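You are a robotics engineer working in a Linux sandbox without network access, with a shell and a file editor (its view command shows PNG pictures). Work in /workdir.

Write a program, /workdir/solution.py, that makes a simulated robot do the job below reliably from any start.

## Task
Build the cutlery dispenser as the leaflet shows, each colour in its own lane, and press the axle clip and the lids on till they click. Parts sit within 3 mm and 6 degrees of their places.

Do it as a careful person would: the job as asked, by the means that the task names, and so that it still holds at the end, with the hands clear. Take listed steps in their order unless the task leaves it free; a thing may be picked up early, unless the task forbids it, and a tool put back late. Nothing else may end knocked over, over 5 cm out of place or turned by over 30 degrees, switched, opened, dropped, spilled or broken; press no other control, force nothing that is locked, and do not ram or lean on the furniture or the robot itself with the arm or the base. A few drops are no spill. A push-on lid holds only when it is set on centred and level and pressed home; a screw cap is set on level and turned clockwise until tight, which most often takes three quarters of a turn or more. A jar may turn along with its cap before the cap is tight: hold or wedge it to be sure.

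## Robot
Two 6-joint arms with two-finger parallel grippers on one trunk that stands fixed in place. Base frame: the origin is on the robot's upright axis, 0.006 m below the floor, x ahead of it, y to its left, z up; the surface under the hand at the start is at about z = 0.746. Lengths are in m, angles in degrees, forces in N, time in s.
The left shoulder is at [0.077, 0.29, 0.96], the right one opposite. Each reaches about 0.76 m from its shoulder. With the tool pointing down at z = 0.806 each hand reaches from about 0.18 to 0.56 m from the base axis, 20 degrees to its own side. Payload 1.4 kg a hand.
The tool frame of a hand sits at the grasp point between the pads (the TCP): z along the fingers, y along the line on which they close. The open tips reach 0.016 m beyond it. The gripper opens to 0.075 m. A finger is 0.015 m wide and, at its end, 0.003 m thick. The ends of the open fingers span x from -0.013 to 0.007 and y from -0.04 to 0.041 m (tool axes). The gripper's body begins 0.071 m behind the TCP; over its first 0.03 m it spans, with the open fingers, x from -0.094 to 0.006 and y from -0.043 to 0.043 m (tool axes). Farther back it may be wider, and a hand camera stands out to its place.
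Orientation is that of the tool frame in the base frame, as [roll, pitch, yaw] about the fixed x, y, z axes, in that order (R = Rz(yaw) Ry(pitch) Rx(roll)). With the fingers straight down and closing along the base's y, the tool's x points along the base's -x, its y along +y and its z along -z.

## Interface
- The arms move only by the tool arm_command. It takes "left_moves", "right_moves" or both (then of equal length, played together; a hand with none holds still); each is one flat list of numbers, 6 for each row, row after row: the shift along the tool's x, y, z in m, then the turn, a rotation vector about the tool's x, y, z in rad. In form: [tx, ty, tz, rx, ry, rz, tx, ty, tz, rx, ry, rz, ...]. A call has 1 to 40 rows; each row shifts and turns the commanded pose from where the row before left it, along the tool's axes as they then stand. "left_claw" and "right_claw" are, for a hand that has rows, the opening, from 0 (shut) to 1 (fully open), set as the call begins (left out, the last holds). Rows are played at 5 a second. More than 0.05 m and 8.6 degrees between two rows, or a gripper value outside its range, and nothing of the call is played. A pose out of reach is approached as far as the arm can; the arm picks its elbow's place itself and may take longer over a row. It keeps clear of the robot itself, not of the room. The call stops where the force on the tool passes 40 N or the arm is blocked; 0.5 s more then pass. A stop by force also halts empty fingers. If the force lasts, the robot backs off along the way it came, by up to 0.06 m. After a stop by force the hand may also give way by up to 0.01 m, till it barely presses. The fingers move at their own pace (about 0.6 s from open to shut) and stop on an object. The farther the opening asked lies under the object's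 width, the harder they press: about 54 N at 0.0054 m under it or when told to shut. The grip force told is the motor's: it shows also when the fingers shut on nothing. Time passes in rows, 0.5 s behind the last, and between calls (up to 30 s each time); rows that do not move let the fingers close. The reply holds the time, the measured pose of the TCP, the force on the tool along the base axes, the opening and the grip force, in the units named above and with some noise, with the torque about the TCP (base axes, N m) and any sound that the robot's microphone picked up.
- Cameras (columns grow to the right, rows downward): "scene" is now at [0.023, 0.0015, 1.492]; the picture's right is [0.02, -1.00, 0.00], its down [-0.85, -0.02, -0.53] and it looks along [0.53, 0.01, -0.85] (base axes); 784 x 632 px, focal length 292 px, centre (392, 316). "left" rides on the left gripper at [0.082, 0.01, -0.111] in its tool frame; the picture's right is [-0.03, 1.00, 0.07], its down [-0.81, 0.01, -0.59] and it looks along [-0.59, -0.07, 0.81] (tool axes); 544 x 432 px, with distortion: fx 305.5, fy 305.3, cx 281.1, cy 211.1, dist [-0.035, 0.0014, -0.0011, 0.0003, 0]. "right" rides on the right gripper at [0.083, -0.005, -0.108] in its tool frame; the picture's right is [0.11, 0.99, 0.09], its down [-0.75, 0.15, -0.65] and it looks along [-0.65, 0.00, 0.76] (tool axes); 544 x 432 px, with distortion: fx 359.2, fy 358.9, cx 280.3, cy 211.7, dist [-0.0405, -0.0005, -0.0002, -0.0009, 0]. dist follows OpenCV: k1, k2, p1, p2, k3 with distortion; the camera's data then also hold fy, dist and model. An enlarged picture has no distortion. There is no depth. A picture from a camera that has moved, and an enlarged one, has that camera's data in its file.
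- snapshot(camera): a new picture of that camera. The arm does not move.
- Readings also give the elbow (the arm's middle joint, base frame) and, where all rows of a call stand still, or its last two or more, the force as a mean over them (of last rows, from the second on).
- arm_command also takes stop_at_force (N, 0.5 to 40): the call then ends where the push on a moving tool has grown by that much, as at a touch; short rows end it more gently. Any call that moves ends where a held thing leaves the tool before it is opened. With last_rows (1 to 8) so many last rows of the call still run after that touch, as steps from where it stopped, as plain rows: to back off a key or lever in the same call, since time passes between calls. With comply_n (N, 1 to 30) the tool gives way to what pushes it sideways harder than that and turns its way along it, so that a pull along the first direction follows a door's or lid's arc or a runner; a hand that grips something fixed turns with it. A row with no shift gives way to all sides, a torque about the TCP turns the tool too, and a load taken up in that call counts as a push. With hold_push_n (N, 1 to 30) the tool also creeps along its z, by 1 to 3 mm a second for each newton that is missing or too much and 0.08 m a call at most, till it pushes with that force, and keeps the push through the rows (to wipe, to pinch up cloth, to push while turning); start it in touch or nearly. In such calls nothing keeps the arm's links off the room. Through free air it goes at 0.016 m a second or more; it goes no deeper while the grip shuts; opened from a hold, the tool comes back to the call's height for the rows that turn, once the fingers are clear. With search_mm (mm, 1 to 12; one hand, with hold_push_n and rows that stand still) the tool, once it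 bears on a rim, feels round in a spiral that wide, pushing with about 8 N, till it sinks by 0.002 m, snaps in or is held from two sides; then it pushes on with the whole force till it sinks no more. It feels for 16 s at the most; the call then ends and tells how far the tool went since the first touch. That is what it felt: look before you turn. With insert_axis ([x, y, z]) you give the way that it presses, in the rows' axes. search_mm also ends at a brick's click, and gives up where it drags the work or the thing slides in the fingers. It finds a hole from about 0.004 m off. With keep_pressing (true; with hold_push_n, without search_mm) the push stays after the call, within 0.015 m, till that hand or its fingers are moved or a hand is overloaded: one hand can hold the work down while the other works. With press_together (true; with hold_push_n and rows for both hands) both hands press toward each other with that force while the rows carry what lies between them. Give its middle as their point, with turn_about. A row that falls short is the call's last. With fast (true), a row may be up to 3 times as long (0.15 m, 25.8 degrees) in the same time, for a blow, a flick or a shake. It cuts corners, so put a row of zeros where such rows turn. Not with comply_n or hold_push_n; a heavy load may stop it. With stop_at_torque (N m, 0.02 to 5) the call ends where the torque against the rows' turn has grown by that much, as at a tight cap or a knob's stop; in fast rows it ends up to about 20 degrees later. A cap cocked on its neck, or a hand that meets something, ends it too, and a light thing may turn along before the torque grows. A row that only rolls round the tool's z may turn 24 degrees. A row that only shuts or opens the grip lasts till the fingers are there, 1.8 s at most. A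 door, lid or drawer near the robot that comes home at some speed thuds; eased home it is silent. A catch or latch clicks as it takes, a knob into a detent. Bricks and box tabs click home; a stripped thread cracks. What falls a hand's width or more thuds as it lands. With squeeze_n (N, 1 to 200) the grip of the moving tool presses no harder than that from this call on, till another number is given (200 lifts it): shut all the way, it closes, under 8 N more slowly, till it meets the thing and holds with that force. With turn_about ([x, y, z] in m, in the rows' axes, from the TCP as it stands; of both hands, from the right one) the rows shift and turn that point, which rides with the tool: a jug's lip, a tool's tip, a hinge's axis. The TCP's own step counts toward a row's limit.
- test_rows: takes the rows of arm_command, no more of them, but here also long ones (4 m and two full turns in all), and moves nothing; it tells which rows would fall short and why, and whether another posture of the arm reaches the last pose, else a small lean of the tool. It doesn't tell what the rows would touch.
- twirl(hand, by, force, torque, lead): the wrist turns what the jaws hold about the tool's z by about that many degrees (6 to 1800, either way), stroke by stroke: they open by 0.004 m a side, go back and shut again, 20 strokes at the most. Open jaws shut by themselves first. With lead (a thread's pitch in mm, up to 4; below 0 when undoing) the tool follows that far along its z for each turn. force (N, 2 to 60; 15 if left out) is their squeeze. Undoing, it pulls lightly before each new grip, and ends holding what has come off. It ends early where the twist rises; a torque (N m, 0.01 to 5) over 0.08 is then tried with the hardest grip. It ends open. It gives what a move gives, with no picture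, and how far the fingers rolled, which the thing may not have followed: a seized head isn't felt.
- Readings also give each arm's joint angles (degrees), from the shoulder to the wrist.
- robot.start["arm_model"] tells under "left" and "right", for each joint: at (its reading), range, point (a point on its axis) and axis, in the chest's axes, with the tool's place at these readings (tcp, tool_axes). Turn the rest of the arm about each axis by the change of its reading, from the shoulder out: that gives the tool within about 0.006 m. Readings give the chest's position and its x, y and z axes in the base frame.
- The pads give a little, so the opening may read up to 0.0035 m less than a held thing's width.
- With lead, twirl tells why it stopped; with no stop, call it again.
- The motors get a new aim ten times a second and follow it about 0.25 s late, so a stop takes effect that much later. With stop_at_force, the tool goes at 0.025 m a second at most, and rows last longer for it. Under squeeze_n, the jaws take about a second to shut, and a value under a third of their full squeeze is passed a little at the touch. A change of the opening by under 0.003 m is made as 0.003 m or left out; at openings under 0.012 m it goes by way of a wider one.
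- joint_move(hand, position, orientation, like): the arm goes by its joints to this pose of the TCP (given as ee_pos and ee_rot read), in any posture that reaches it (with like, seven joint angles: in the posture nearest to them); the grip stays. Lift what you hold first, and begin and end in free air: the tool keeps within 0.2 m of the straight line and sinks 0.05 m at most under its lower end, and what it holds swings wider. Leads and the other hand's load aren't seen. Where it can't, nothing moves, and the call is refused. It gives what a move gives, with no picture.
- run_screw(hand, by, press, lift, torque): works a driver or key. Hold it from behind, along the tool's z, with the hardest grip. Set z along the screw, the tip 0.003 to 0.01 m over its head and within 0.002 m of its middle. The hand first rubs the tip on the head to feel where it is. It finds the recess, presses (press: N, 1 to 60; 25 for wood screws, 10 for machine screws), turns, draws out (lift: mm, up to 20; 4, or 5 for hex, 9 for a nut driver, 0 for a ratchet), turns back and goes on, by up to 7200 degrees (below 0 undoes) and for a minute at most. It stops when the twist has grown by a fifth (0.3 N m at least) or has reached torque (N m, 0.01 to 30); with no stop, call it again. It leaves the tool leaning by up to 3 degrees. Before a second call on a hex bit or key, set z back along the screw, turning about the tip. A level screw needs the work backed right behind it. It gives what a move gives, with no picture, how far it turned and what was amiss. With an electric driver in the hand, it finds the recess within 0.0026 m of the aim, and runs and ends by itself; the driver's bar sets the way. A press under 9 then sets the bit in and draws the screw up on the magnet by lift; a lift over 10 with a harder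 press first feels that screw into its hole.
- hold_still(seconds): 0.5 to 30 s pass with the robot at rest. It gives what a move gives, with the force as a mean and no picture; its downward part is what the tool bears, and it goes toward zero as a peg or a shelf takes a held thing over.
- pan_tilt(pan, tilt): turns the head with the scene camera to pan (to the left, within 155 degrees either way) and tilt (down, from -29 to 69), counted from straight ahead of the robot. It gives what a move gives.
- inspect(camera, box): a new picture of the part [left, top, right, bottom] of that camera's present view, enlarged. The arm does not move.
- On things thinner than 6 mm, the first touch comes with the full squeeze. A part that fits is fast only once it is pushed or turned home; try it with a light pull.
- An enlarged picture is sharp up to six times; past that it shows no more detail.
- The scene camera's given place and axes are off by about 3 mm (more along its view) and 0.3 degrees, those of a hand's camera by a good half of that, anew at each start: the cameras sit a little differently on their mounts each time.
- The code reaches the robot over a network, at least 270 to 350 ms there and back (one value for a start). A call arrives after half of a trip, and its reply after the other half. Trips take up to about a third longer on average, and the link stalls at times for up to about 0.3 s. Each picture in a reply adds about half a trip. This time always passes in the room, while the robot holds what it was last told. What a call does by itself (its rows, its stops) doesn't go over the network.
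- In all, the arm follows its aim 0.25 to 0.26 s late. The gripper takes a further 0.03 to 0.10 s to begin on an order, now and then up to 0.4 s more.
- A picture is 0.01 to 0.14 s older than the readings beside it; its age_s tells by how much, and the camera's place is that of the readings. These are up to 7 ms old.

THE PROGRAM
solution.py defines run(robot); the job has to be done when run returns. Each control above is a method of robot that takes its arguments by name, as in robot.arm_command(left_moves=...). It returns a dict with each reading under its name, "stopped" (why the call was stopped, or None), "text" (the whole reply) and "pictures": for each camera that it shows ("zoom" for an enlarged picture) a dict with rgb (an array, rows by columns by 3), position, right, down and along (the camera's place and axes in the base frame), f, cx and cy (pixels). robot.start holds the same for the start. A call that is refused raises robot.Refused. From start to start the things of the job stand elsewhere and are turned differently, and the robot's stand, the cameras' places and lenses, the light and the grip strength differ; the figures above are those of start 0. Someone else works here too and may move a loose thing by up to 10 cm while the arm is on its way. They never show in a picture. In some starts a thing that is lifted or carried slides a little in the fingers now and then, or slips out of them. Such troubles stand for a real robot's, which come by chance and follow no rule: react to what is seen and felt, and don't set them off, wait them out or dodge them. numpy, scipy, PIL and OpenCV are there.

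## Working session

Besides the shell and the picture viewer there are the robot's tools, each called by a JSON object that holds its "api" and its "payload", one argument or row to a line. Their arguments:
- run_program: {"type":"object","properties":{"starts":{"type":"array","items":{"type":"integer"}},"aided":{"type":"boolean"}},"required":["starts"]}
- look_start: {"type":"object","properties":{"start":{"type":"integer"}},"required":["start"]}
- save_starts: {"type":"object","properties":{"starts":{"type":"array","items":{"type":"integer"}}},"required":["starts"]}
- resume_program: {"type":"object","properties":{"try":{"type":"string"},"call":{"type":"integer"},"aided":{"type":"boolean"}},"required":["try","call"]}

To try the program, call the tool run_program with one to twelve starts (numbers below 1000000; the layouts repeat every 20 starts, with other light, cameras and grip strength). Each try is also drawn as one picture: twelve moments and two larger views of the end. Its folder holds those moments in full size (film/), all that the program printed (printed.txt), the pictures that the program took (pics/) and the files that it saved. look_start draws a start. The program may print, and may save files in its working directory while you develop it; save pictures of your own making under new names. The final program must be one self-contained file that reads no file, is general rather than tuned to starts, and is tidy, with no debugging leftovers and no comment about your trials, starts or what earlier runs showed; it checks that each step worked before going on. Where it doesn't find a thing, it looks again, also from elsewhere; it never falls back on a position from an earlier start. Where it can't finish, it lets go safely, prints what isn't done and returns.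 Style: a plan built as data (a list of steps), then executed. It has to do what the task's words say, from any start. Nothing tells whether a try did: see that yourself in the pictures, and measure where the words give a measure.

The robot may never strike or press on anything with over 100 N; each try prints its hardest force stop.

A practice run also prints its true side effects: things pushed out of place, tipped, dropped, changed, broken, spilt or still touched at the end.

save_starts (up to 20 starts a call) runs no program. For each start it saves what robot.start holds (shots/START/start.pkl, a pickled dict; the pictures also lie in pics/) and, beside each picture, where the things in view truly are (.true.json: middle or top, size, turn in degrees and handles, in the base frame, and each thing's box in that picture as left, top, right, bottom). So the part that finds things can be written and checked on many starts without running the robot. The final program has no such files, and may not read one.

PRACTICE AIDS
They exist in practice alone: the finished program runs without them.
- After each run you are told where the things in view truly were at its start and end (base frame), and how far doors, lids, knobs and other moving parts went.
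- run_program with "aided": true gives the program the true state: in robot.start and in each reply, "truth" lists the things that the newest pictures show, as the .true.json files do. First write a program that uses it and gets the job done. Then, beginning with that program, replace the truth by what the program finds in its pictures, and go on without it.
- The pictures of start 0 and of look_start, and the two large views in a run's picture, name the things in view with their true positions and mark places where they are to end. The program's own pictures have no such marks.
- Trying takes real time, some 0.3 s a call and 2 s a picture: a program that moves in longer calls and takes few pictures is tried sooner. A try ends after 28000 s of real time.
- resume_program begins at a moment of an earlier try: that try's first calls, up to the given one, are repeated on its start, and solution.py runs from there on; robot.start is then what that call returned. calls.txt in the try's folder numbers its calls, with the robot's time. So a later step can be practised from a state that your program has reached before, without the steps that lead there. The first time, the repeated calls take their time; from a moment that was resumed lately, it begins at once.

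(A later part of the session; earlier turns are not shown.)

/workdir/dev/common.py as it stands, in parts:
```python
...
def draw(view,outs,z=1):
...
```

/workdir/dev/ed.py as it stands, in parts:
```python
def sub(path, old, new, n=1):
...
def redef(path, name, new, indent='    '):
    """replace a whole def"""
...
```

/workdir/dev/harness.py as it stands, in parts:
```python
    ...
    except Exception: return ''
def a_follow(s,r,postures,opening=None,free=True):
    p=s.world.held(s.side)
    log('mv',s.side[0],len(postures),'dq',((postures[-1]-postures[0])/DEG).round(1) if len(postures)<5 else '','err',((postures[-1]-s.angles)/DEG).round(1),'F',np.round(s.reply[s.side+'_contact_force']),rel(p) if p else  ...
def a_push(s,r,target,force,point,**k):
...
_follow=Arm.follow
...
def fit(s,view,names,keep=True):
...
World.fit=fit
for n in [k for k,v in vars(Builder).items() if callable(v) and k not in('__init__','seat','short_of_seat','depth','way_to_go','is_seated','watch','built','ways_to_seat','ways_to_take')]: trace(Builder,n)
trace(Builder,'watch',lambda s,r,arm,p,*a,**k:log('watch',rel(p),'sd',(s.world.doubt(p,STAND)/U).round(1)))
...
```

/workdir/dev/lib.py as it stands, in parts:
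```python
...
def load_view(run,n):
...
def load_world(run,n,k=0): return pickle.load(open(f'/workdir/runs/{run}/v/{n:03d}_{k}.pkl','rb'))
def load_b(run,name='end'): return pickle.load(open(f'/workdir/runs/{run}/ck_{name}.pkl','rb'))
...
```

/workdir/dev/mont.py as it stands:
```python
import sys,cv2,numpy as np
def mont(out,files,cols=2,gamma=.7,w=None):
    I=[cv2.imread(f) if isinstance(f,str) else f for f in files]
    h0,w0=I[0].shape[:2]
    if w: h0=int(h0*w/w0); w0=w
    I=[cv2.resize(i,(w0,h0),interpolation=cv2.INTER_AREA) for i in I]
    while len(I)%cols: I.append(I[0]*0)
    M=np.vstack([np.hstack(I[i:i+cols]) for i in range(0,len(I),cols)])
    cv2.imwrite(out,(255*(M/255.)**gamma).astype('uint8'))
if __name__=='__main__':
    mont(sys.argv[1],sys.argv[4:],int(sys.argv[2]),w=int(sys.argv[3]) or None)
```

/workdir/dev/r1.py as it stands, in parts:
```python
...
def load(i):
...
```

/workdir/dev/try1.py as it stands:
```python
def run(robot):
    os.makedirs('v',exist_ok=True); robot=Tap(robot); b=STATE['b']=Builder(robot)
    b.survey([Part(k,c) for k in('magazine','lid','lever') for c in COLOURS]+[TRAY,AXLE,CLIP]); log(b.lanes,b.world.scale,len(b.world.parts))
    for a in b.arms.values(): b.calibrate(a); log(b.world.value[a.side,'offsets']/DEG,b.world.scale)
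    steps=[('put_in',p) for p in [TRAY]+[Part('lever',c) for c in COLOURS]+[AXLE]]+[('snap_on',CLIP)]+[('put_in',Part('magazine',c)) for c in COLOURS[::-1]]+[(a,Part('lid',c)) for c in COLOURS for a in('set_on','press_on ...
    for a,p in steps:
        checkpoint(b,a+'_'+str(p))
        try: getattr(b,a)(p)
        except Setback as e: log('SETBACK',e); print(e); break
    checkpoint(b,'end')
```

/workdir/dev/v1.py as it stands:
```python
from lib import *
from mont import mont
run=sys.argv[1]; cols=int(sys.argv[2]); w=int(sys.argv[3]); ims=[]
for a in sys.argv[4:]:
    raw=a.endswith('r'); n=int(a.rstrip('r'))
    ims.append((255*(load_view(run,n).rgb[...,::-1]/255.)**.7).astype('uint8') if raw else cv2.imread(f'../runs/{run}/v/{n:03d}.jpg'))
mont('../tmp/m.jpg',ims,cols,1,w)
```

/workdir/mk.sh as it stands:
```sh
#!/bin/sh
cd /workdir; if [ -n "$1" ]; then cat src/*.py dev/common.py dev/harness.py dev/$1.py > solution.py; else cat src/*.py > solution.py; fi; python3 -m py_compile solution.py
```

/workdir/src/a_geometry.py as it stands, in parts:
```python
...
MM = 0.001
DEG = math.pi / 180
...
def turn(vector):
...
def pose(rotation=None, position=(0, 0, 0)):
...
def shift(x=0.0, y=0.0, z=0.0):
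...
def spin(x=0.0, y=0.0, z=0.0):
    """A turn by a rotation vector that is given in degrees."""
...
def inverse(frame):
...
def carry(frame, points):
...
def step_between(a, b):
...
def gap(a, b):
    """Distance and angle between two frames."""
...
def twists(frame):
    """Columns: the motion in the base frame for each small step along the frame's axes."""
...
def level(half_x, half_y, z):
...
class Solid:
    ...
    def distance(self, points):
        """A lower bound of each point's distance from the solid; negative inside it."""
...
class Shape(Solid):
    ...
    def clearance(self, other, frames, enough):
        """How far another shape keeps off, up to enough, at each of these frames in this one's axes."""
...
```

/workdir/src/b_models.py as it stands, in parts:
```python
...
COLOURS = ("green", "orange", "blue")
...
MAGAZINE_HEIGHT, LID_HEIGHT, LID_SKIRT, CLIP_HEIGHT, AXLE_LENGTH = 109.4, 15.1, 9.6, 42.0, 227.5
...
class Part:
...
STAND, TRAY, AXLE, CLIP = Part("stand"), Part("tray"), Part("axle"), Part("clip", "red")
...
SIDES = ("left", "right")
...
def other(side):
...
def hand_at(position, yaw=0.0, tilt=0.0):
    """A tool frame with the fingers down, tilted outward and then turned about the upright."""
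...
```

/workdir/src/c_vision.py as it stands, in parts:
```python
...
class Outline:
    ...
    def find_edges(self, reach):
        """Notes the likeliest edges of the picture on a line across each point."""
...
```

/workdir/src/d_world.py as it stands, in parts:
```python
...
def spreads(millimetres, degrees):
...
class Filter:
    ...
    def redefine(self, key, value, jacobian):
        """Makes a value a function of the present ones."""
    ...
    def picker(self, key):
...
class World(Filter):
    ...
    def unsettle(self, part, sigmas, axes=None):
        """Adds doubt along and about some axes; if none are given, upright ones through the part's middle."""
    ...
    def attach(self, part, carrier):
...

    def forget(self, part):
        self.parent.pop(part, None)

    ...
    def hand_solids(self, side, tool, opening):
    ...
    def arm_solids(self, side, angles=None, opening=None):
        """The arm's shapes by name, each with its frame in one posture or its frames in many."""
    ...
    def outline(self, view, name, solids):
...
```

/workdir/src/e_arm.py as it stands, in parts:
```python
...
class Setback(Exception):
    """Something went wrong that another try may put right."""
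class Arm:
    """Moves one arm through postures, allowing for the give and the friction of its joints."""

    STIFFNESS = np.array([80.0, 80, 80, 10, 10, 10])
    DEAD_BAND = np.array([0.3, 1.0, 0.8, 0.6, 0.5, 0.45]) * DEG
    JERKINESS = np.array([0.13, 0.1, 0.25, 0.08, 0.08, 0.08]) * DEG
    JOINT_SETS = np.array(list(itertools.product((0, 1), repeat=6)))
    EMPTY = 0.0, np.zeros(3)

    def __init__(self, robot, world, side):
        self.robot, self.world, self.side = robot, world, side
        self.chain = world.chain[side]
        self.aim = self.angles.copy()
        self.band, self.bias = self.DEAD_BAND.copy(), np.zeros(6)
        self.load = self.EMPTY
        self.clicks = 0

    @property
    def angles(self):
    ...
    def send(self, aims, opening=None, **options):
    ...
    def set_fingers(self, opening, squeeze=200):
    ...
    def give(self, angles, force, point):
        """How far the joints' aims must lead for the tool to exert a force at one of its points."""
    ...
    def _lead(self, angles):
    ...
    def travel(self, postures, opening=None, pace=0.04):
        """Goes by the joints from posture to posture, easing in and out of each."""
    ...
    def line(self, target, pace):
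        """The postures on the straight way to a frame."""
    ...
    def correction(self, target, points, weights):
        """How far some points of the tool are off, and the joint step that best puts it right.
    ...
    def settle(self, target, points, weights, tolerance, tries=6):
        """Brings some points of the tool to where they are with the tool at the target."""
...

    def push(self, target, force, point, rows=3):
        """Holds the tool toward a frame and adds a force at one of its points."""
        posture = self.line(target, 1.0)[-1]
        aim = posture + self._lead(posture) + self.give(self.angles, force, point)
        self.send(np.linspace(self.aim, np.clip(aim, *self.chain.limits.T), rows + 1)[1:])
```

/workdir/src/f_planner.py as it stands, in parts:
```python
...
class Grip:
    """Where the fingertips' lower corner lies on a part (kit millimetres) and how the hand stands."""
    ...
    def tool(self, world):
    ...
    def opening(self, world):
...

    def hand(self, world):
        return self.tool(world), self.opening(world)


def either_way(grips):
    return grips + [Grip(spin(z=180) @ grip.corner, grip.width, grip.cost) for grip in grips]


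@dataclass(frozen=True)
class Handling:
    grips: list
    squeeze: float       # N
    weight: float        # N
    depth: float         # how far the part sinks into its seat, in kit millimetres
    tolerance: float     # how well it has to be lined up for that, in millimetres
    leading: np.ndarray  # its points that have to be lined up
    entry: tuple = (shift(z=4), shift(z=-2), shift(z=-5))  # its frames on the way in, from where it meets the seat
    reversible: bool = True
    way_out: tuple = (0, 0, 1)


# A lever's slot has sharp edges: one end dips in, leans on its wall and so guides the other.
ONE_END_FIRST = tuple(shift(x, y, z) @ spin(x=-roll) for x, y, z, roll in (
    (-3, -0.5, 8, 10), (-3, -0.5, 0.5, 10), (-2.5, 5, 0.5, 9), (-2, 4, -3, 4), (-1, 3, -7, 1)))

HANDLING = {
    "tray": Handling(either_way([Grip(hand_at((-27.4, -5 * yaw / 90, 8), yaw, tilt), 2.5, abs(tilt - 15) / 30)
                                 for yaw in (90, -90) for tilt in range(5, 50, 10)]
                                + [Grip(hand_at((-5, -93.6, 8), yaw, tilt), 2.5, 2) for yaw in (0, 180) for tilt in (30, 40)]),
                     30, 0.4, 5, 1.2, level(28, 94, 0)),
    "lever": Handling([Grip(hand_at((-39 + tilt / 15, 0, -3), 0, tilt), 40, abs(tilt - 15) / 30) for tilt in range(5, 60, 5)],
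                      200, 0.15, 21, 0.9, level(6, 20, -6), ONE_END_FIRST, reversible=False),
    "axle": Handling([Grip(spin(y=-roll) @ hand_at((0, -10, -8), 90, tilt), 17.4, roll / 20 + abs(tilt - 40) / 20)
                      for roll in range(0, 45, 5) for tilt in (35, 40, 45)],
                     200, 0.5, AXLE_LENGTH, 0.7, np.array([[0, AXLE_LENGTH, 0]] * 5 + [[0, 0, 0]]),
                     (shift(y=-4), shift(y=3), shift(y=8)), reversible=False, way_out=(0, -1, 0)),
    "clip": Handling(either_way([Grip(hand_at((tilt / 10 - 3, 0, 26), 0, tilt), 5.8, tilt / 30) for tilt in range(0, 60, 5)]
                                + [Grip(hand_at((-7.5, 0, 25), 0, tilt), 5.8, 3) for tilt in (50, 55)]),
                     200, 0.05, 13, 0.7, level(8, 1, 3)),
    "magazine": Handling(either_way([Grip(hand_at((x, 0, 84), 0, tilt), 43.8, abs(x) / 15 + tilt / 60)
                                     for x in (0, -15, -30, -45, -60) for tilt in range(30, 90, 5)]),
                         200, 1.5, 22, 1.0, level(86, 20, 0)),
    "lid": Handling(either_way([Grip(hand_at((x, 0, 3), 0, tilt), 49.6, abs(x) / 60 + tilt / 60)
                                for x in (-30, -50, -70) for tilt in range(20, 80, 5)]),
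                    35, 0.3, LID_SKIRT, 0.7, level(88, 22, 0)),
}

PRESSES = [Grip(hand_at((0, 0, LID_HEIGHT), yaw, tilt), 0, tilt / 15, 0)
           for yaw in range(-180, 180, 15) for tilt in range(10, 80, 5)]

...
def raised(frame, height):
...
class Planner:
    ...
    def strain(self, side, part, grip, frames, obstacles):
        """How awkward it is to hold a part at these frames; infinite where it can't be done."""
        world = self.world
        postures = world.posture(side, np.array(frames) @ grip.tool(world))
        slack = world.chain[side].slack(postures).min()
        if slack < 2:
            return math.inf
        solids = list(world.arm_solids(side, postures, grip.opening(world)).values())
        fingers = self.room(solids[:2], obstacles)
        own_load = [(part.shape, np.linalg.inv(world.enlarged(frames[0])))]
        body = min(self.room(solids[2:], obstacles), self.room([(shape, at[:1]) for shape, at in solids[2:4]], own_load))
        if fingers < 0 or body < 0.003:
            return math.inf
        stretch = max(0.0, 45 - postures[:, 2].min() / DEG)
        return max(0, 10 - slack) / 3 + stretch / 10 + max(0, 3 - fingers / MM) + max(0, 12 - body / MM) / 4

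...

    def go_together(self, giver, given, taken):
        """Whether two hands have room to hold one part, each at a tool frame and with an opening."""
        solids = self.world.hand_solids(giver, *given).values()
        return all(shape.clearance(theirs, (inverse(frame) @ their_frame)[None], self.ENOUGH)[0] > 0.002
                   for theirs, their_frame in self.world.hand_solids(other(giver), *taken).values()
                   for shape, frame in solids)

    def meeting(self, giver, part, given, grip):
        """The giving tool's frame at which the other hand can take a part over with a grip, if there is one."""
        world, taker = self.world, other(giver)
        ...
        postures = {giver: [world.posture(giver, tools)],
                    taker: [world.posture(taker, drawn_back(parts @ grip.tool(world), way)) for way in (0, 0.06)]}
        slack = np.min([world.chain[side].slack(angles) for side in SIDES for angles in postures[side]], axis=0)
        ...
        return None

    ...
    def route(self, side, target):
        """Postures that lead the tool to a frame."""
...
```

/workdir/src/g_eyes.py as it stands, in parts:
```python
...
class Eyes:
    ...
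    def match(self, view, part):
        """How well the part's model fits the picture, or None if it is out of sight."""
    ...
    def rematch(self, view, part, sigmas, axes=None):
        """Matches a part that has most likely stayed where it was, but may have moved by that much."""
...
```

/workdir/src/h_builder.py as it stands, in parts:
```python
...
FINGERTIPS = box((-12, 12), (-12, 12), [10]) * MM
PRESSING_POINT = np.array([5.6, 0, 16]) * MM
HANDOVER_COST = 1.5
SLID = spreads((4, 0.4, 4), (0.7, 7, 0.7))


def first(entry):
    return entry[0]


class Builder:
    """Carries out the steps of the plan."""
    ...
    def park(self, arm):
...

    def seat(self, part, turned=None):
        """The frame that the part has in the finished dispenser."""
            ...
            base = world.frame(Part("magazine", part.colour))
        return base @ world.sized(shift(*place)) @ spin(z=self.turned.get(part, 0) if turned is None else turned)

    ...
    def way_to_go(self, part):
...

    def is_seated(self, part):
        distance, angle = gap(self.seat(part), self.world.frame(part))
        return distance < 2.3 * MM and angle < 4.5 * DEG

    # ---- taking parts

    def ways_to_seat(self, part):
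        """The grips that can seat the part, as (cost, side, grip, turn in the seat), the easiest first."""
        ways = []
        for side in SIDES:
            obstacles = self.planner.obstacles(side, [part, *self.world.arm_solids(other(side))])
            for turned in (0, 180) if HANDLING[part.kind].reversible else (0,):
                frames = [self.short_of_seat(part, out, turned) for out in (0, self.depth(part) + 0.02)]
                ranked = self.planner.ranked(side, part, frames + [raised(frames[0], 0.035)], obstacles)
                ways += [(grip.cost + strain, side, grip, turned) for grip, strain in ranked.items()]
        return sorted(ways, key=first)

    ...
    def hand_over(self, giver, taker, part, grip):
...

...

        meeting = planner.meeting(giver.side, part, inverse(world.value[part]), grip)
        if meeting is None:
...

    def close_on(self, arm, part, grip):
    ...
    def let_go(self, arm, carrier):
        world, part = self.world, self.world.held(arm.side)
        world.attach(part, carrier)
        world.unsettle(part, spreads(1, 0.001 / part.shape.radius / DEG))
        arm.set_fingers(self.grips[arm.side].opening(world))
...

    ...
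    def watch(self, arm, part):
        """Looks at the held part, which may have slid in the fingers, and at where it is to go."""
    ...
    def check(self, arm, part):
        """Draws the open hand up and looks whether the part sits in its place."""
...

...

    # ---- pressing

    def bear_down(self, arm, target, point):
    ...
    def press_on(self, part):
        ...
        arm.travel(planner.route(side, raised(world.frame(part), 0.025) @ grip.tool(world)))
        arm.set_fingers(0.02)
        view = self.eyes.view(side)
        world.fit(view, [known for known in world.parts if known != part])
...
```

```bash
cd /workdir && python3 - <<'EOF'
exec(open('dev/ed.py').read())
import re
# ---- arm
sub('d','_levers','levers',0)
sub('e','''    DEAD_BAND = np.array([0.3, 1.0, 0.8, 0.6, 0.5, 0.45]) * DEG
''','''    FRICTION = np.array([0.3, 0.05, 0.4, 0.5, 0.58, 0.58]) * DEG
    FRICTION_BY_LEVER = np.array([0, 2.9, 1.0, 4.0, 0, 0]) * DEG
''')
sub('e','self.band, self.bias = self.DEAD_BAND.copy(), np.zeros(6)','self.extra_friction, self.bias = np.zeros(6), np.zeros(6)')
redef('e','follow','''
    def follow(self, postures, opening=None, thrust=None):
        """Goes through postures, one a row.

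        In touch with something, a thrust (a force and a point of the tool) is given.
        In free air there is none, and the arm learns from where its joints end up.
        """
        reached, sense = self.angles.copy(), np.zeros(6)
        far = np.abs(postures[-1] - reached).max() > 10 * DEG
        self.extra_friction *= 0.6 if far else 1
        band = self.FRICTION + self.FRICTION_BY_LEVER * np.abs(self.world.levers(self.side, postures[-1])) + self.extra_friction
        drag = np.clip(self.aim - self.angles - self._lead(self.angles) - self.pressure, -1.1 * band, 1.1 * band)
        pressures = np.linspace(self.pressure, self.give(reached, *(thrust or self.NO_THRUST)), len(postures) + 1)[1:]
        aims = []
        for posture, self.pressure in zip(postures, pressures):
            moving = np.abs(posture - reached) > 0.05 * DEG
            sense = np.where(moving, np.sign(posture - reached), sense)
            drag = np.where(moving, sense * band, drag)
            reached = np.where(moving, posture, reached)
            aims.append(reached + self._lead(reached) + drag + self.pressure)
        self.send(np.clip(aims + aims[-1:] * 2, *self.chain.limits.T), opening)
        if thrust is None:
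            short = np.clip(reached - self.angles, -DEG, DEG) * np.abs(sense)
            self.bias += (0.4 if far else 0.3) * short
            self.extra_friction += (0.15 if far else 0.3) * short * sense
            self.extra_friction = np.clip(self.extra_friction, -0.3 * DEG, 0.6 * DEG)
''')
sub('e','''        self.load = self.EMPTY
''','''        self.pressure = np.zeros(6)
        self.load = self.EMPTY
''')
sub('e','''    EMPTY = 0.0, np.zeros(3)
''','''    EMPTY = 0.0, np.zeros(3)
    NO_THRUST = np.zeros(3), np.zeros(3)
''')
sub('e','self.aim = self.angles.copy()\n                raise','self.aim, self.pressure = self.angles.copy(), np.zeros(6)\n                raise')
redef('e','glide','''
    def glide(self, target, pace=0.008, thrust=None):
        self.follow(self.line(target, pace), thrust=thrust)
''')
redef('e','push','''
    def push(self, target, force, point, rows=3):
        """Holds the tool toward a frame and adds a force at one of its points."""
        self.follow(np.linspace(self.angles, self.line(target, 1.0)[-1], rows + 1)[1:], thrust=(force, point))
''')
# ---- world
sub('d','''    def forget(self''','''    def relabel(self, part, likeness):
        """Gives the part another of the frames in which it looks the same."""
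        self.redefine(part, self.value[part] @ likeness, twists(inverse(likeness)) @ self.picker(part))

    def forget(self''')
# ---- planner
s=open('src/f_planner.py').read()
a,b=s.index('def either_way'),s.index('PRESSES =')
s=s[:a]+'''@dataclass(frozen=True)
class Handling:
    grips: list
    likenesses: list     # the turns that leave the part as it is
    squeeze: float       # N
    weight: float        # N
    depth: float         # how far the part sinks into its seat, in kit millimetres
    tolerance: float     # how well it has to be lined up for that, in millimetres
    leading: np.ndarray  # its points that have to be lined up
    dip: float = 0.0     # without a lead-in, one side goes first, by a roll of so many degrees, and finds its wall
    way_out: tuple = (0, 0, 1)


EITHER_WAY = [pose(), spin(z=180)]

HANDLING = {
    "tray": Handling([Grip(hand_at((-27.4, -5 * yaw / 90, 8), yaw, tilt), 2.5, abs(tilt - 15) / 30)
                      for yaw in (90, -90) for tilt in range(5, 50, 10)]
                     + [Grip(hand_at((-5, -93.6, 8), yaw, tilt), 2.5, 2) for yaw in (0, 180) for tilt in (30, 40)],
                     EITHER_WAY, 30, 0.4, 5, 1.2, level(28, 94, 0)),
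    "lever": Handling([Grip(hand_at((-38 + tilt / 15, 0, -3), 0, tilt), 40, abs(tilt - 20) / 40) for tilt in range(5, 60, 5)],
                      [pose()], 200, 0.2, 21, 0.9, level(6, 20, -6), dip=3.5),
    "axle": Handling([Grip(hand_at((0, y, -7), 90, tilt), width, cost + abs(tilt - 40) / 20)
                      for y, width, cost in ((100, 6, 0), (-12, 17.4, 2)) for tilt in (30, 35, 40, 45)],
                     [spin(y=roll) for roll in range(0, 360, 10)], 200, 0.5, AXLE_LENGTH, 0.7,
                     np.array([[0, AXLE_LENGTH, 0]] * 9 + [[0, 0, 0]]), way_out=(0, -1, 0)),
    "clip": Handling([Grip(hand_at((tilt / 10 - 3, 0, 26), 0, tilt), 5.8, tilt / 40) for tilt in range(0, 60, 5)]
                     + [Grip(hand_at((-7.5, 0, 25), 0, tilt), 5.8, 3) for tilt in (50, 55)],
                     EITHER_WAY, 200, 0.05, 13, 0.7, level(8, 1, 3)),
    "magazine": Handling([Grip(hand_at((x, 0, 84), 0, tilt), 43.8, abs(x) / 15 + tilt / 60)
                          for x in (0, -15, -30, -45, -60) for tilt in range(30, 90, 5)],
                         EITHER_WAY, 200, 1.5, 22, 1.0, level(86, 20, 0)),
    "lid": Handling([Grip(hand_at((x, 0, 3), 0, tilt), 49.6, abs(x) / 60 + tilt / 60)
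                     for x in (-30, -50, -70) for tilt in range(20, 80, 5)],
                    EITHER_WAY, 35, 0.3, LID_SKIRT, 0.7, level(88, 22, 0)),
}

'''+s[b:]
open('src/f_planner.py','w').write(s)
sub('f','stretch = max(0.0, 45 - postures[:, 2].min() / DEG)','stretch = max(0.0, 70 - postures[:, 2].min() / DEG)')
sub('f','stretch / 10','(stretch / 20) ** 2')
redef('f','ranked','''
    def holds(self, part, frames, grips=None, sides=SIDES):
        """The ways to hold a part at all of these frames, the easiest first."""
        handling, holds = HANDLING[part.kind], []
        for side in sides:
            obstacles = self.obstacles(side, [part, *self.world.arm_solids(other(side))])
            for likeness, grip in itertools.product(handling.likenesses, grips or handling.grips):
                strain = self.strain(side, part, grip, np.array(frames) @ likeness, obstacles)
                if strain < math.inf:
                    holds.append(Hold(strain + grip.cost / 2, side, grip, likeness))
        return sorted(holds, key=lambda hold: hold.cost)
''')
sub('f','''@dataclass(frozen=True)
class Handling''','''@dataclass(frozen=True)
class Hold:
    cost: float
    side: str
    grip: Grip
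    likeness: np.ndarray


@dataclass(frozen=True)
class Handling''')
sub('f','''    def meeting(self, giver, part, given, grip):
        """The giving tool's frame at which the other hand can take a part over with a grip, if there is one."""''','''    def meeting(self, giver, part, given, taken):
        """The giving tool's frame at which the other hand can take a part over, if there is one."""''')
sub('f','parts @ grip.tool(world), way','parts @ taken, way')
sub('f','''    def hand(self, world):
        return self.tool(world), self.opening(world)

''','')
redef('f','go_together','''
    def go_together(self, giver, given, taken, opening):
        """Whether two hands have room to hold one part at these tool frames."""
        solids = self.world.hand_solids(giver, given, opening).values()
        return all(shape.clearance(theirs, (inverse(frame) @ their_frame)[None], self.ENOUGH)[0] > 0.002
                   for theirs, their_frame in self.world.hand_solids(other(giver), taken, opening).values()
                   for shape, frame in solids)

    def passing(self, giver, part, given, grip):
        """The likeness of the part in which the other hand can take it over with a grip, if there is one."""
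        world = self.world
        for likeness in HANDLING[part.kind].likenesses:
            tools = given.tool(world), likeness @ grip.tool(world)
            if self.go_together(giver, *tools, grip.opening(world)) and self.meeting(giver, part, *tools) is not None:
                return likeness
        return None
''')
sub('f','for yaw in range(-180, 180, 15) for tilt in range(10, 80, 5)]','for yaw in range(-90, 90, 15) for tilt in range(10, 80, 5)]')
sub('f','0, tilt / 15, 0)','0, tilt / 8, 0)')
# ---- builder
sub('h','''@ spin(z=self.turned.get(part, 0) if turned is None else turned)''','''@ self.turned.get(part, pose())''')
sub('h','def seat(self, part, turned=None)','def seat(self, part)')
redef('h','short_of_seat','''
    def short_of_seat(self, part, distance):
        return self.seat(part) @ shift(*np.multiply(HANDLING[part.kind].way_out, distance))
''')
redef('h','is_seated','''
    def is_seated(self, part):
        gaps = [gap(self.seat(part) @ likeness, self.world.frame(part)) for likeness in HANDLING[part.kind].likenesses]
        return any(distance < 2.3 * MM and angle < 5.5 * DEG for distance, angle in gaps)
''')
redef('h','ways_to_seat',''); redef('h','ways_to_take','')
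redef('h','fetch','''
    def fetch(self, part, spare=0.0):
        """Gets the part into a hand that can seat it, if need be by way of the other, and returns that arm."""
        world, planner = self.world, self.planner
        here, there = world.frame(part), self.short_of_seat(part, spare)
        takes = planner.holds(part, [here, raised(here, 0.04)])
        puts = planner.holds(part, [there, raised(there, 0.035), self.short_of_seat(part, self.depth(part) + 0.02)])
        ways = [(take, put) for take in takes for put in puts if take.side != put.side or take.grip is put.grip]
        ways.sort(key=lambda way: way[0].cost + way[1].cost + HANDOVER_COST * (way[0].side != way[1].side))
        for take, put in ways:
            passed = pose() if take.side == put.side else planner.passing(take.side, part, take.grip, put.grip)
            if passed is not None:
                self.turned[part] = self.turned.get(part, pose()) @ put.likeness
                arm = self.grasp(part, take)
                self.lift(arm, part)
                if take.side != put.side:
                    world.relabel(part, passed)
                    self.hand_over(arm, self.arms[put.side], part, put.grip)
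                return self.arms[put.side]
        raise Setback(f"no grip serves for the {part}")
''')
redef('h','pick','''
    def grasp(self, part, hold):
        world, arm, grip = self.world, self.arms[hold.side], hold.grip

        def target(height):
            return raised(world.frame(part) @ grip.tool(world), height)

        world.relabel(part, hold.likeness)
        self.park(self.arms[other(arm.side)])
        arm.travel(self.planner.route(arm.side, target(0.04)), grip.opening(world))
        for height, doubt in ((0.03, 3), (0.005, 0.5)):
            view = self.eyes.view(arm.side)
            world.fit(view, [known for known in world.parts if known != part])
            world.unsettle(part, spreads((doubt, doubt, 0.3), (0.2, 0.2, doubt)))
            if (self.eyes.match(view, part) or 0) < world.GOOD_MATCH:
                world.forget(part)
                raise Setback(f"the {part} is not where it was")
            arm.glide(target(height))
        self.eyes.match(self.eyes.view(arm.side), part)
        arm.settle(target(0), FINGERTIPS, np.eye(3), 1.2 * MM)
        self.close_on(arm, part, grip)
        return arm

    def lift(self, arm, part):
        world = self.world
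        arm.glide(raised(arm.tool, 0.035), thrust=Arm.NO_THRUST)
        self.eyes.rematch(self.eyes.view(arm.side), part, SLID, arm.tool)
        for loose in world.parts:
            if world.parent[loose] == "table" and gap(world.frame(loose), arm.tool)[0] < 0.3 and loose != STAND:
                world.unsettle(loose, spreads((1.5, 1.5, 0), (0, 0, 0.5)))
''')
sub('h','inverse(world.value[part]), grip)','inverse(world.value[part]), grip.tool(world))')
redef('h','insert','''
    def line_up(self, arm, part, offset):
        """Brings the held part to an offset from the mouth of its seat."""
        world, handling = self.world, HANDLING[part.kind]

        def aim():
            way = self.seat(part)[:3, :3] @ handling.way_out
            return (self.short_of_seat(part, self.depth(part)) @ offset @ inverse(world.value[part]),
                    carry(world.value[part], handling.leading * world.scale * MM), np.eye(3) - 0.7 * np.outer(way, way))

        self.watch(arm, part)
        arm.glide(aim()[0], 0.005)
        for _ in range(3):
            self.watch(arm, part)
            if arm.correction(*aim())[0] < 1.3 * handling.tolerance * MM:
                break
            arm.settle(*aim(), handling.tolerance * MM)

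    def guide(self, arm, part, frame, force=(0, 0, 0)):
        """Moves the held part toward a frame, where it may touch, and adds a force along its axes."""
        held = self.world.value[part]
        point = carry(held, HANDLING[part.kind].leading.mean(0) * self.world.scale * MM)
        arm.glide(frame @ inverse(held), 0.004, (frame[:3, :3] @ force, point))

    def slide_in(self, arm, part, spare):
        """Slides the held part on until a spare distance is left, wiggling it where it sticks."""
        depth, way_out, stalls = self.depth(part), np.array(HANDLING[part.kind].way_out), 0
        while stalls < 6:
            to_go = self.way_to_go(part)
            if to_go < spare + (1.5 if stalls else 0.5) * MM:
                return True
            stride = 0.005 if stalls else np.clip(depth - to_go, 0.005, 0.007 + depth / 15)
            wiggle = turn(2.4 * stalls * way_out)[:, 1 if way_out[2] else 2] * (stalls > 1)
            force = min(stalls, 4) * (0.4 * wiggle - (0.4 + 3 * depth) * way_out)
            self.guide(arm, part, self.short_of_seat(part, max(to_go - stride, spare - 0.002)), force)
            stalls = stalls + 1 if self.way_to_go(part) > to_go - max(MM, 0.3 * min(stride, to_go - spare)) else 0
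        return False

    def insert(self, arm, part, spare=0.0):
        """Lines the held part up with its seat and slides it in, up to a spare distance."""
        world, handling, depth = self.world, HANDLING[part.kind], self.depth(part)
        way_out = np.array(handling.way_out)
        outward = np.sign(self.seat(part)[:2, 1] @ (self.seat(part)[:2, 3] - arm.chain.points[0, :2]))
        if handling.dip:
            entry = [shift(*np.array([x, y * outward, z]) * MM) @ spin(x=-handling.dip * outward) for x, y, z in ONE_SIDE_FIRST]
        else:
            entry = [shift(*way_out * out * MM) for out in (4, -1, -5)]
        start = self.short_of_seat(part, depth + 0.014) @ entry[0]
        arm.travel(self.planner.route(arm.side, start @ inverse(world.value[part])), pace=0.025)
        for _ in range(4):
            self.line_up(arm, part, entry[0])
            for offset in entry[1:]:
                self.guide(arm, part, self.short_of_seat(part, depth) @ offset)
            if self.slide_in(arm, part, spare):
                return
            self.watch(arm, part)
            self.guide(arm, part, self.short_of_seat(part, depth + 0.014))
        raise Setback(f"the {part} does not go in")
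''')
sub('h','HANDOVER_COST = 1.5\n','HANDOVER_COST = 2.5\nONE_SIDE_FIRST = ((-2.5, -2, 6), (-2.5, -2, -4), (-2, 6, -5), (-1, 3, -9))\n')
sub('h','''def first(entry):
    return entry[0]


''','')
sub('h','''        world.attach(part, carrier)
        world.unsettle(part, spreads(1, 0.001''','''        if arm.pressure.any():
            arm.push(arm.tool, *Arm.NO_THRUST)
        world.attach(part, carrier)
        world.unsettle(part, spreads(1, 0.001''')
sub('h','''    # ---- pressing
''','''    def thread(self, part):
        """Leads the axle far enough into its bores to stay there."""
        spare = 0.56 * self.depth(part)
        arm = self.fetch(part, spare)
        self.insert(arm, part, spare)
        self.let_go(arm, STAND)
        arm.glide(raised(arm.tool, 0.035))

    def push_home(self, part):
        here = self.world.frame(part)
        self.turned[part] = self.turned[part] @ spin(y=step_between(self.seat(part), here)[4] / DEG)
        holds = self.planner.holds(part, [here, raised(here, 0.04), self.seat(part), raised(self.seat(part), 0.035)])
        if not holds:
            raise Setback(f"no grip serves for the {part}")
        arm = self.grasp(part, holds[0])
        self.turned[part] = self.turned[part] @ holds[0].likeness
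        self.slide_in(arm, part, -0.003)
        self.let_go(arm, STAND)
        self.check(arm, part)

    # ---- pressing
''')
sub('h','''        ways = []
        for side in SIDES:
            obstacles = planner.obstacles(side, [part, *world.arm_solids(other(side))])
            ranked = planner.ranked(side, part, [seat, raised(seat, 0.035)], obstacles, PRESSES)
            ways += [(grip.cost + strain, side, grip) for grip, strain in ranked.items()]
        _, side, grip = min(ways, key=first)
''','''        hold = planner.holds(part, [seat, raised(seat, 0.035)], PRESSES)[0]
        side, grip = hold.side, hold.grip
        world.relabel(part, hold.likeness)
        self.turned[part] = self.turned[part] @ hold.likeness
''')
sub('h','''        arm.set_fingers(0.02)
''','''        arm.set_fingers(0.022)
''')
sub('dev/harness.py','opening=None,free=True):\n    q0,a0,b0,c0=s.angles.copy(),s.aim.copy(),s.band.copy(),s.bias.copy(); _follow(s,postures,opening,free)','opening=None,thrust=None):\n    free=thrust is None; q0,a0,b0,c0=s.angles.copy(),s.aim.copy(),s.extra_friction.copy(),s.bias.copy(); _follow(s,postures,opening,thrust)')
sub('dev/harness.py','def a_follow(s,r,postures,opening=None,free=True):','def a_follow(s,r,postures,opening=None,thrust=None):')
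sub('dev/harness.py',"'dq',((postures[-1]-postures[0])/DEG).round(1) if len(postures)<5 else '',","'' if thrust is None else 'T%.0f'%np.linalg.norm(thrust[0]),")
sub('dev/try1.py',"for c in COLOURS]+[AXLE]]+[('snap_on',CLIP)]","for c in COLOURS]]+[('thread',AXLE),('push_home',AXLE),('snap_on',CLIP)]")
EOF
./mk.sh try1; cd dev; cat > x.py <<'EOF'
from lib import *
b=load_b('016_start20'); w=b.world; b.turned={}
for p,sp in ((AXLE,.12),(CLIP,0),(Part('magazine','blue'),0)):
    t=time.time(); here=w.frame(p); there=b.short_of_seat(p,sp)
    for fr in ([here,raised(here,.04)],[there,raised(there,.035),b.short_of_seat(p,b.depth(p)+.02)]):
        H=b.planner.holds(p,fr); print(p,len(H),[(round(h.cost,1),h.side,h.grip.corner[:3,3]) for h in H[:2]],round(time.time()-t,1))
EOF
python3 x.py
```

```text
axle 67 [(0.0, 'left', array([  0., 100.,  -7.])), (0.0, 'left', array([  0., 100.,  -7.]))] 0.5
axle 46 [(0.0, 'right', array([  0., 100.,  -7.])), (0.0, 'right', array([  0., 100.,  -7.]))] 0.9
clip 5 [(0.0, 'right', array([-3.,  0., 26.])), (0.1, 'right', array([-2.5,  0. , 26. ]))] 0.1
clip 17 [(0.4, 'left', array([ 0.5,  0. , 26. ])), (np.float64(0.4), 'left', array([ 0.,  0., 26.]))] 0.1
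blue magazine 50 [(0.2, 'left', array([ 0.,  0., 84.])), (0.3, 'left', array([ 0.,  0., 84.]))] 0.2
blue magazine 67 [(0.4, 'right', array([ 0.,  0., 84.])), (0.5, 'right', array([ 0.,  0., 84.]))] 0.6
```

```bash
cd /workdir; ./lg 016_start20 0 40 | grep -E 'axle|clip|tray'; cd dev; cat > x.py <<'EOF'
from lib import *
b=load_b('016_start20'); w=b.world; print(w.frame(AXLE))
EOF
python3 x.py; python3 v1.py 016_start20 2 640 4 16
```

```text
 5 fit #16 s tray 0.87/378 d4.2 a0.3
 5 fit #17 s axle 0.54/277 d2.1 a0.2
 5 fit #18 s clip 0.69/76 d0.4 a0.4
[[ 0.98  0.18  0.    0.31]
 [-0.18  0.98  0.    0.24]
 [-0.   -0.    1.    0.77]
 [ 0.    0.    0.    1.  ]]
```

View /workdir/tmp/m.jpg

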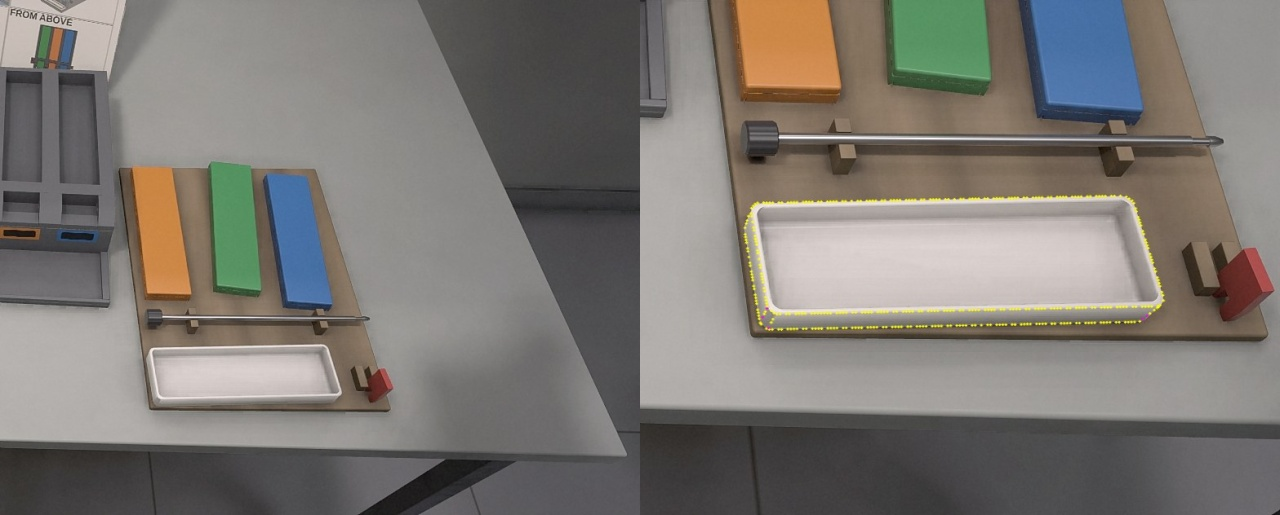

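```bash
cd /workdir/dev; cat > x.py <<'EOF'
from r1 import *
for i in range(20):
    r,t=load(i); t=t['things'] if isinstance(t,dict) else t; T={x['name']:x for x in t}
    print(i,'axle',int(T['lever axle']['yaw']),T['lever axle']['centre'][:2],'levers',[int(T[c+' lever']['yaw']) for c in COLOURS],'stand',int(T['dispenser stand']['yaw']),{x['name']:x['tilt'] for x in t if x.get('tilt',0)>3 and 'leaflet' not in x['name']})
EOF
python3 x.py
```

```text
0 axle 0 [0.406, -0.303] levers [-90, -120, -97] stand -93 {'lever axle': 90}
1 axle -177 [0.405, -0.327] levers [-80, -74, -78] stand -88 {'lever axle': 90}
2 axle 177 [0.408, -0.317] levers [-100, -84, -74] stand -81 {'lever axle': 90}
3 axle -178 [0.442, -0.315] levers [-115, -106, -97] stand -93 {'lever axle': 90}
4 axle 178 [0.398, -0.288] levers [-100, -127, -89] stand -96 {'lever axle': 90}
5 axle 180 [0.423, -0.271] levers [-89, -88, -75] stand -91 {'lever axle': 90}
6 axle 175 [0.45, -0.229] levers [-74, -66, -73] stand -85 {'lever axle': 90}
7 axle 168 [0.473, -0.305] levers [-66, -69, -72] stand -103 {'lever axle': 90}
8 axle 177 [0.43, -0.273] levers [-90, -69, -79] stand -96 {'lever axle': 90}
9 axle -170 [0.435, -0.291] levers [-94, -72, -93] stand -100 {'lever axle': 90}
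10 axle 178 [0.404, -0.278] levers [-89, -94, -94] stand -96 {'lever axle': 90}
11 axle 155 [0.453, -0.247] levers [-83, -76, -76] stand -96 {'lever axle': 90}
12 axle 178 [0.441, -0.238] levers [-96, -76, -102] stand -77 {'lever axle': 90}
13 axle -179 [0.41, -0.236] levers [-111, -111, -89] stand -92 {'lever axle': 90}
14 axle 171 [0.426, -0.392] levers [-112, -107, -89] stand -99 {'lever axle': 90}
15 axle -178 [0.468, -0.354] levers [-102, -98, -95] stand -86 {'lever axle': 90}
16 axle 177 [0.418, -0.293] levers [-92, -114, -108] stand -96 {'lever axle': 90}
17 axle 174 [0.441, -0.27] levers [-126, -67, -101] stand -85 {'lever axle': 90}
18 axle 171 [0.434, -0.299] levers [-87, -96, -107] stand -95 {'lever axle': 90}
19 axle 178 [0.431, -0.311] levers [-99, -59, -123] stand -93 {'lever axle': 90}
```

```bash
cd /workdir; grep -h 'fit #17' runs/01[356]*/log.txt; cd dev; cat > x.py <<'EOF'
from lib import *
ims=[]
for run in ('016_start22','015_start27'):
    v=load_view(run,17); n,w=load_world(run,17); print(w.fit(v,n)); o=w.outline(v,AXLE,w.solids()); o.find_edges(5); im=draw(v,[o],2)
    lo=(o.pixels.min(0)*2-30).astype(int).clip(0); hi=(o.pixels.max(0)*2+30).astype(int); ims.append(im[lo[1]:hi[1]])
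cv2.imwrite('../tmp/m.jpg',np.vstack(ims))
EOF
python3 x.py
```

```text
   4   fit #17 s clip 0.70/81 d0.7 a0.6
   5   fit #17 s clip 0.68/77 d0.4 a0.4
   4   fit #17 s clip 0.71/81 d1.0 a0.3
   4   fit #17 s clip 0.71/73 d0.1 a1.3
   5   fit #17 s axle 0.54/277 d2.1 a0.2
   4   fit #17 s clip 0.71/81 d0.4 a0.2
{Part(kind='clip', colour='red'): np.float64(0.7090565113767062)}
{Part(kind='clip', colour='red'): np.float64(0.7136077792531287)}Traceback (most recent call last):
  File "/workdir/dev/x.py", line 4, in <module>
    v=load_view(run,17); n,w=load_world(run,17); print(w.fit(v,n)); o=w.outline(v,AXLE,w.solids()); o.find_edges(5); im=draw(v,[o],2)
                                                                                                    ~~~~~~~~~~~~^^^
  File "/workdir/src/c_vision.py", line 128, in find_edges
    profile = sum(read_at(self.view.tone, line + k * self.along[:, None]) for k in (-2, 0, 2)) / 3
              ~~~^^^^^^^^^^^^^^^^^^^^^^^^^^^^^^^^^^^^^^^^^^^^^^^^^^^^^^^^^^^^^^^^^^^^^^^^^^^^^
  File "/workdir/src/c_vision.py", line 128, in <genexpr>
    profile = sum(read_at(self.view.tone, line + k * self.along[:, None]) for k in (-2, 0, 2)) / 3
                  ~~~~~~~^^^^^^^^^^^^^^^^^^^^^^^^^^^^^^^^^^^^^^^^^^^^^^^^
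  File "/workdir/src/c_vision.py", line 80, in read_at
    grid = pixels.reshape(len(pixels), -1, 2).astype(np.float32)
           ~~~~~~~~~~~~~~^^^^^^^^^^^^^^^^^^^^
ValueError: cannot reshape array of size 0 into shape (0,newaxis,2)
```

View /workdir/tmp/m.jpg

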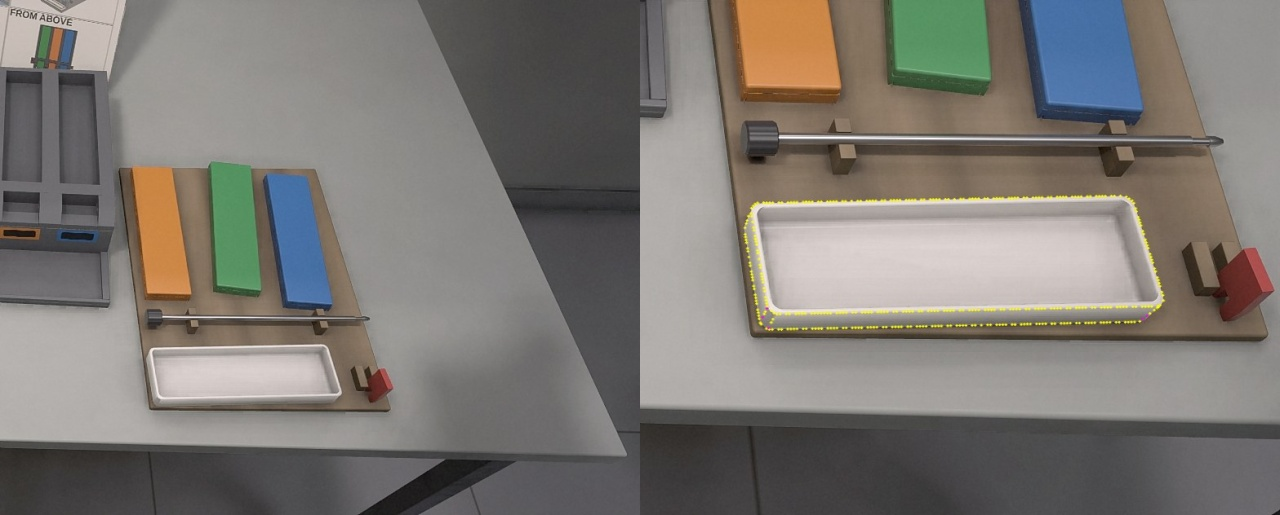

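```bash
cd /workdir; grep -h 'fit #1. s axle' runs/01[356]*/log.txt; cd dev; sed -i 's/,17)/,16)/g' x.py; python3 x.py; cat s1.py
```

```text
   4   fit #16 s axle 0.55/302 d3.0 a0.1
   5   fit #16 s axle 0.68/261 d0.4 a0.1
   4   fit #16 s axle 0.54/310 d0.2 a0.0
   4   fit #16 s axle 0.62/199 d6.6 a0.2
   5   fit #17 s axle 0.54/277 d2.1 a0.2
   4   fit #16 s axle 0.63/228 d0.9 a0.1
{Part(kind='axle', colour='plain'): np.float64(0.6346990268458239)}
{Part(kind='axle', colour='plain'): np.float64(0.6206504919368705)}
from lib import *; from mont import mont
ORDER=[STAND]+[Part(k,c) for k in('magazine','lid','lever') for c in COLOURS]+[TRAY,AXLE,CLIP]
def err(w,p,B):
    T=w.frame(p); return '%.0f,%.0f,%.0f/%.0f'%(*((T[:3,3]-B[p][:3,3])/MM),(heading(T)-heading(B[p])+90)%180-90)
if __name__=='__main__':
  ims=[]
  for f in sorted(glob.glob('../runs/012*/z.pkl')):
    Z=pickle.load(open(f,'rb')); B,s=truth_frames(Z['truth']); w=World(Z['start']); t0=time.time()
    for sd in SIDES: w.read_arm(sd,Z['r'])
    v=View('scene',Z['wide']); w.read_view(v); L=[]
    for p in ORDER:
        sc,T=w.spot(v,p,shift(z=w.frame('table')[2,3]+LAID_OUT[p.kind]*w.scale*MM),45)
        if T is None: L.append(f'{p} none'); continue
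        w.place(p,T,FOUND*([4,2,0,0,0,1] if p==STAND else 1)); a=w.fit(v,[p]); z=View('scene',Z['zooms'][str(p)]); b=w.fit(z,[p])
        L.append('%s %.2f %.2f %s'%(p.kind[:3],sc,b.get(p,0),err(w,p,B)))
    print(f,round(s,3),round(w.scale,3),round(time.time()-t0,1),' | '.join(L))
    O=[w.outline(v,p,w.solids()) for p in w.parts]
    for o in O: o.find_edges(5)
    ims.append(draw(v,O)[150:480])
  mont('../tmp/a.png',ims,1,1)
```

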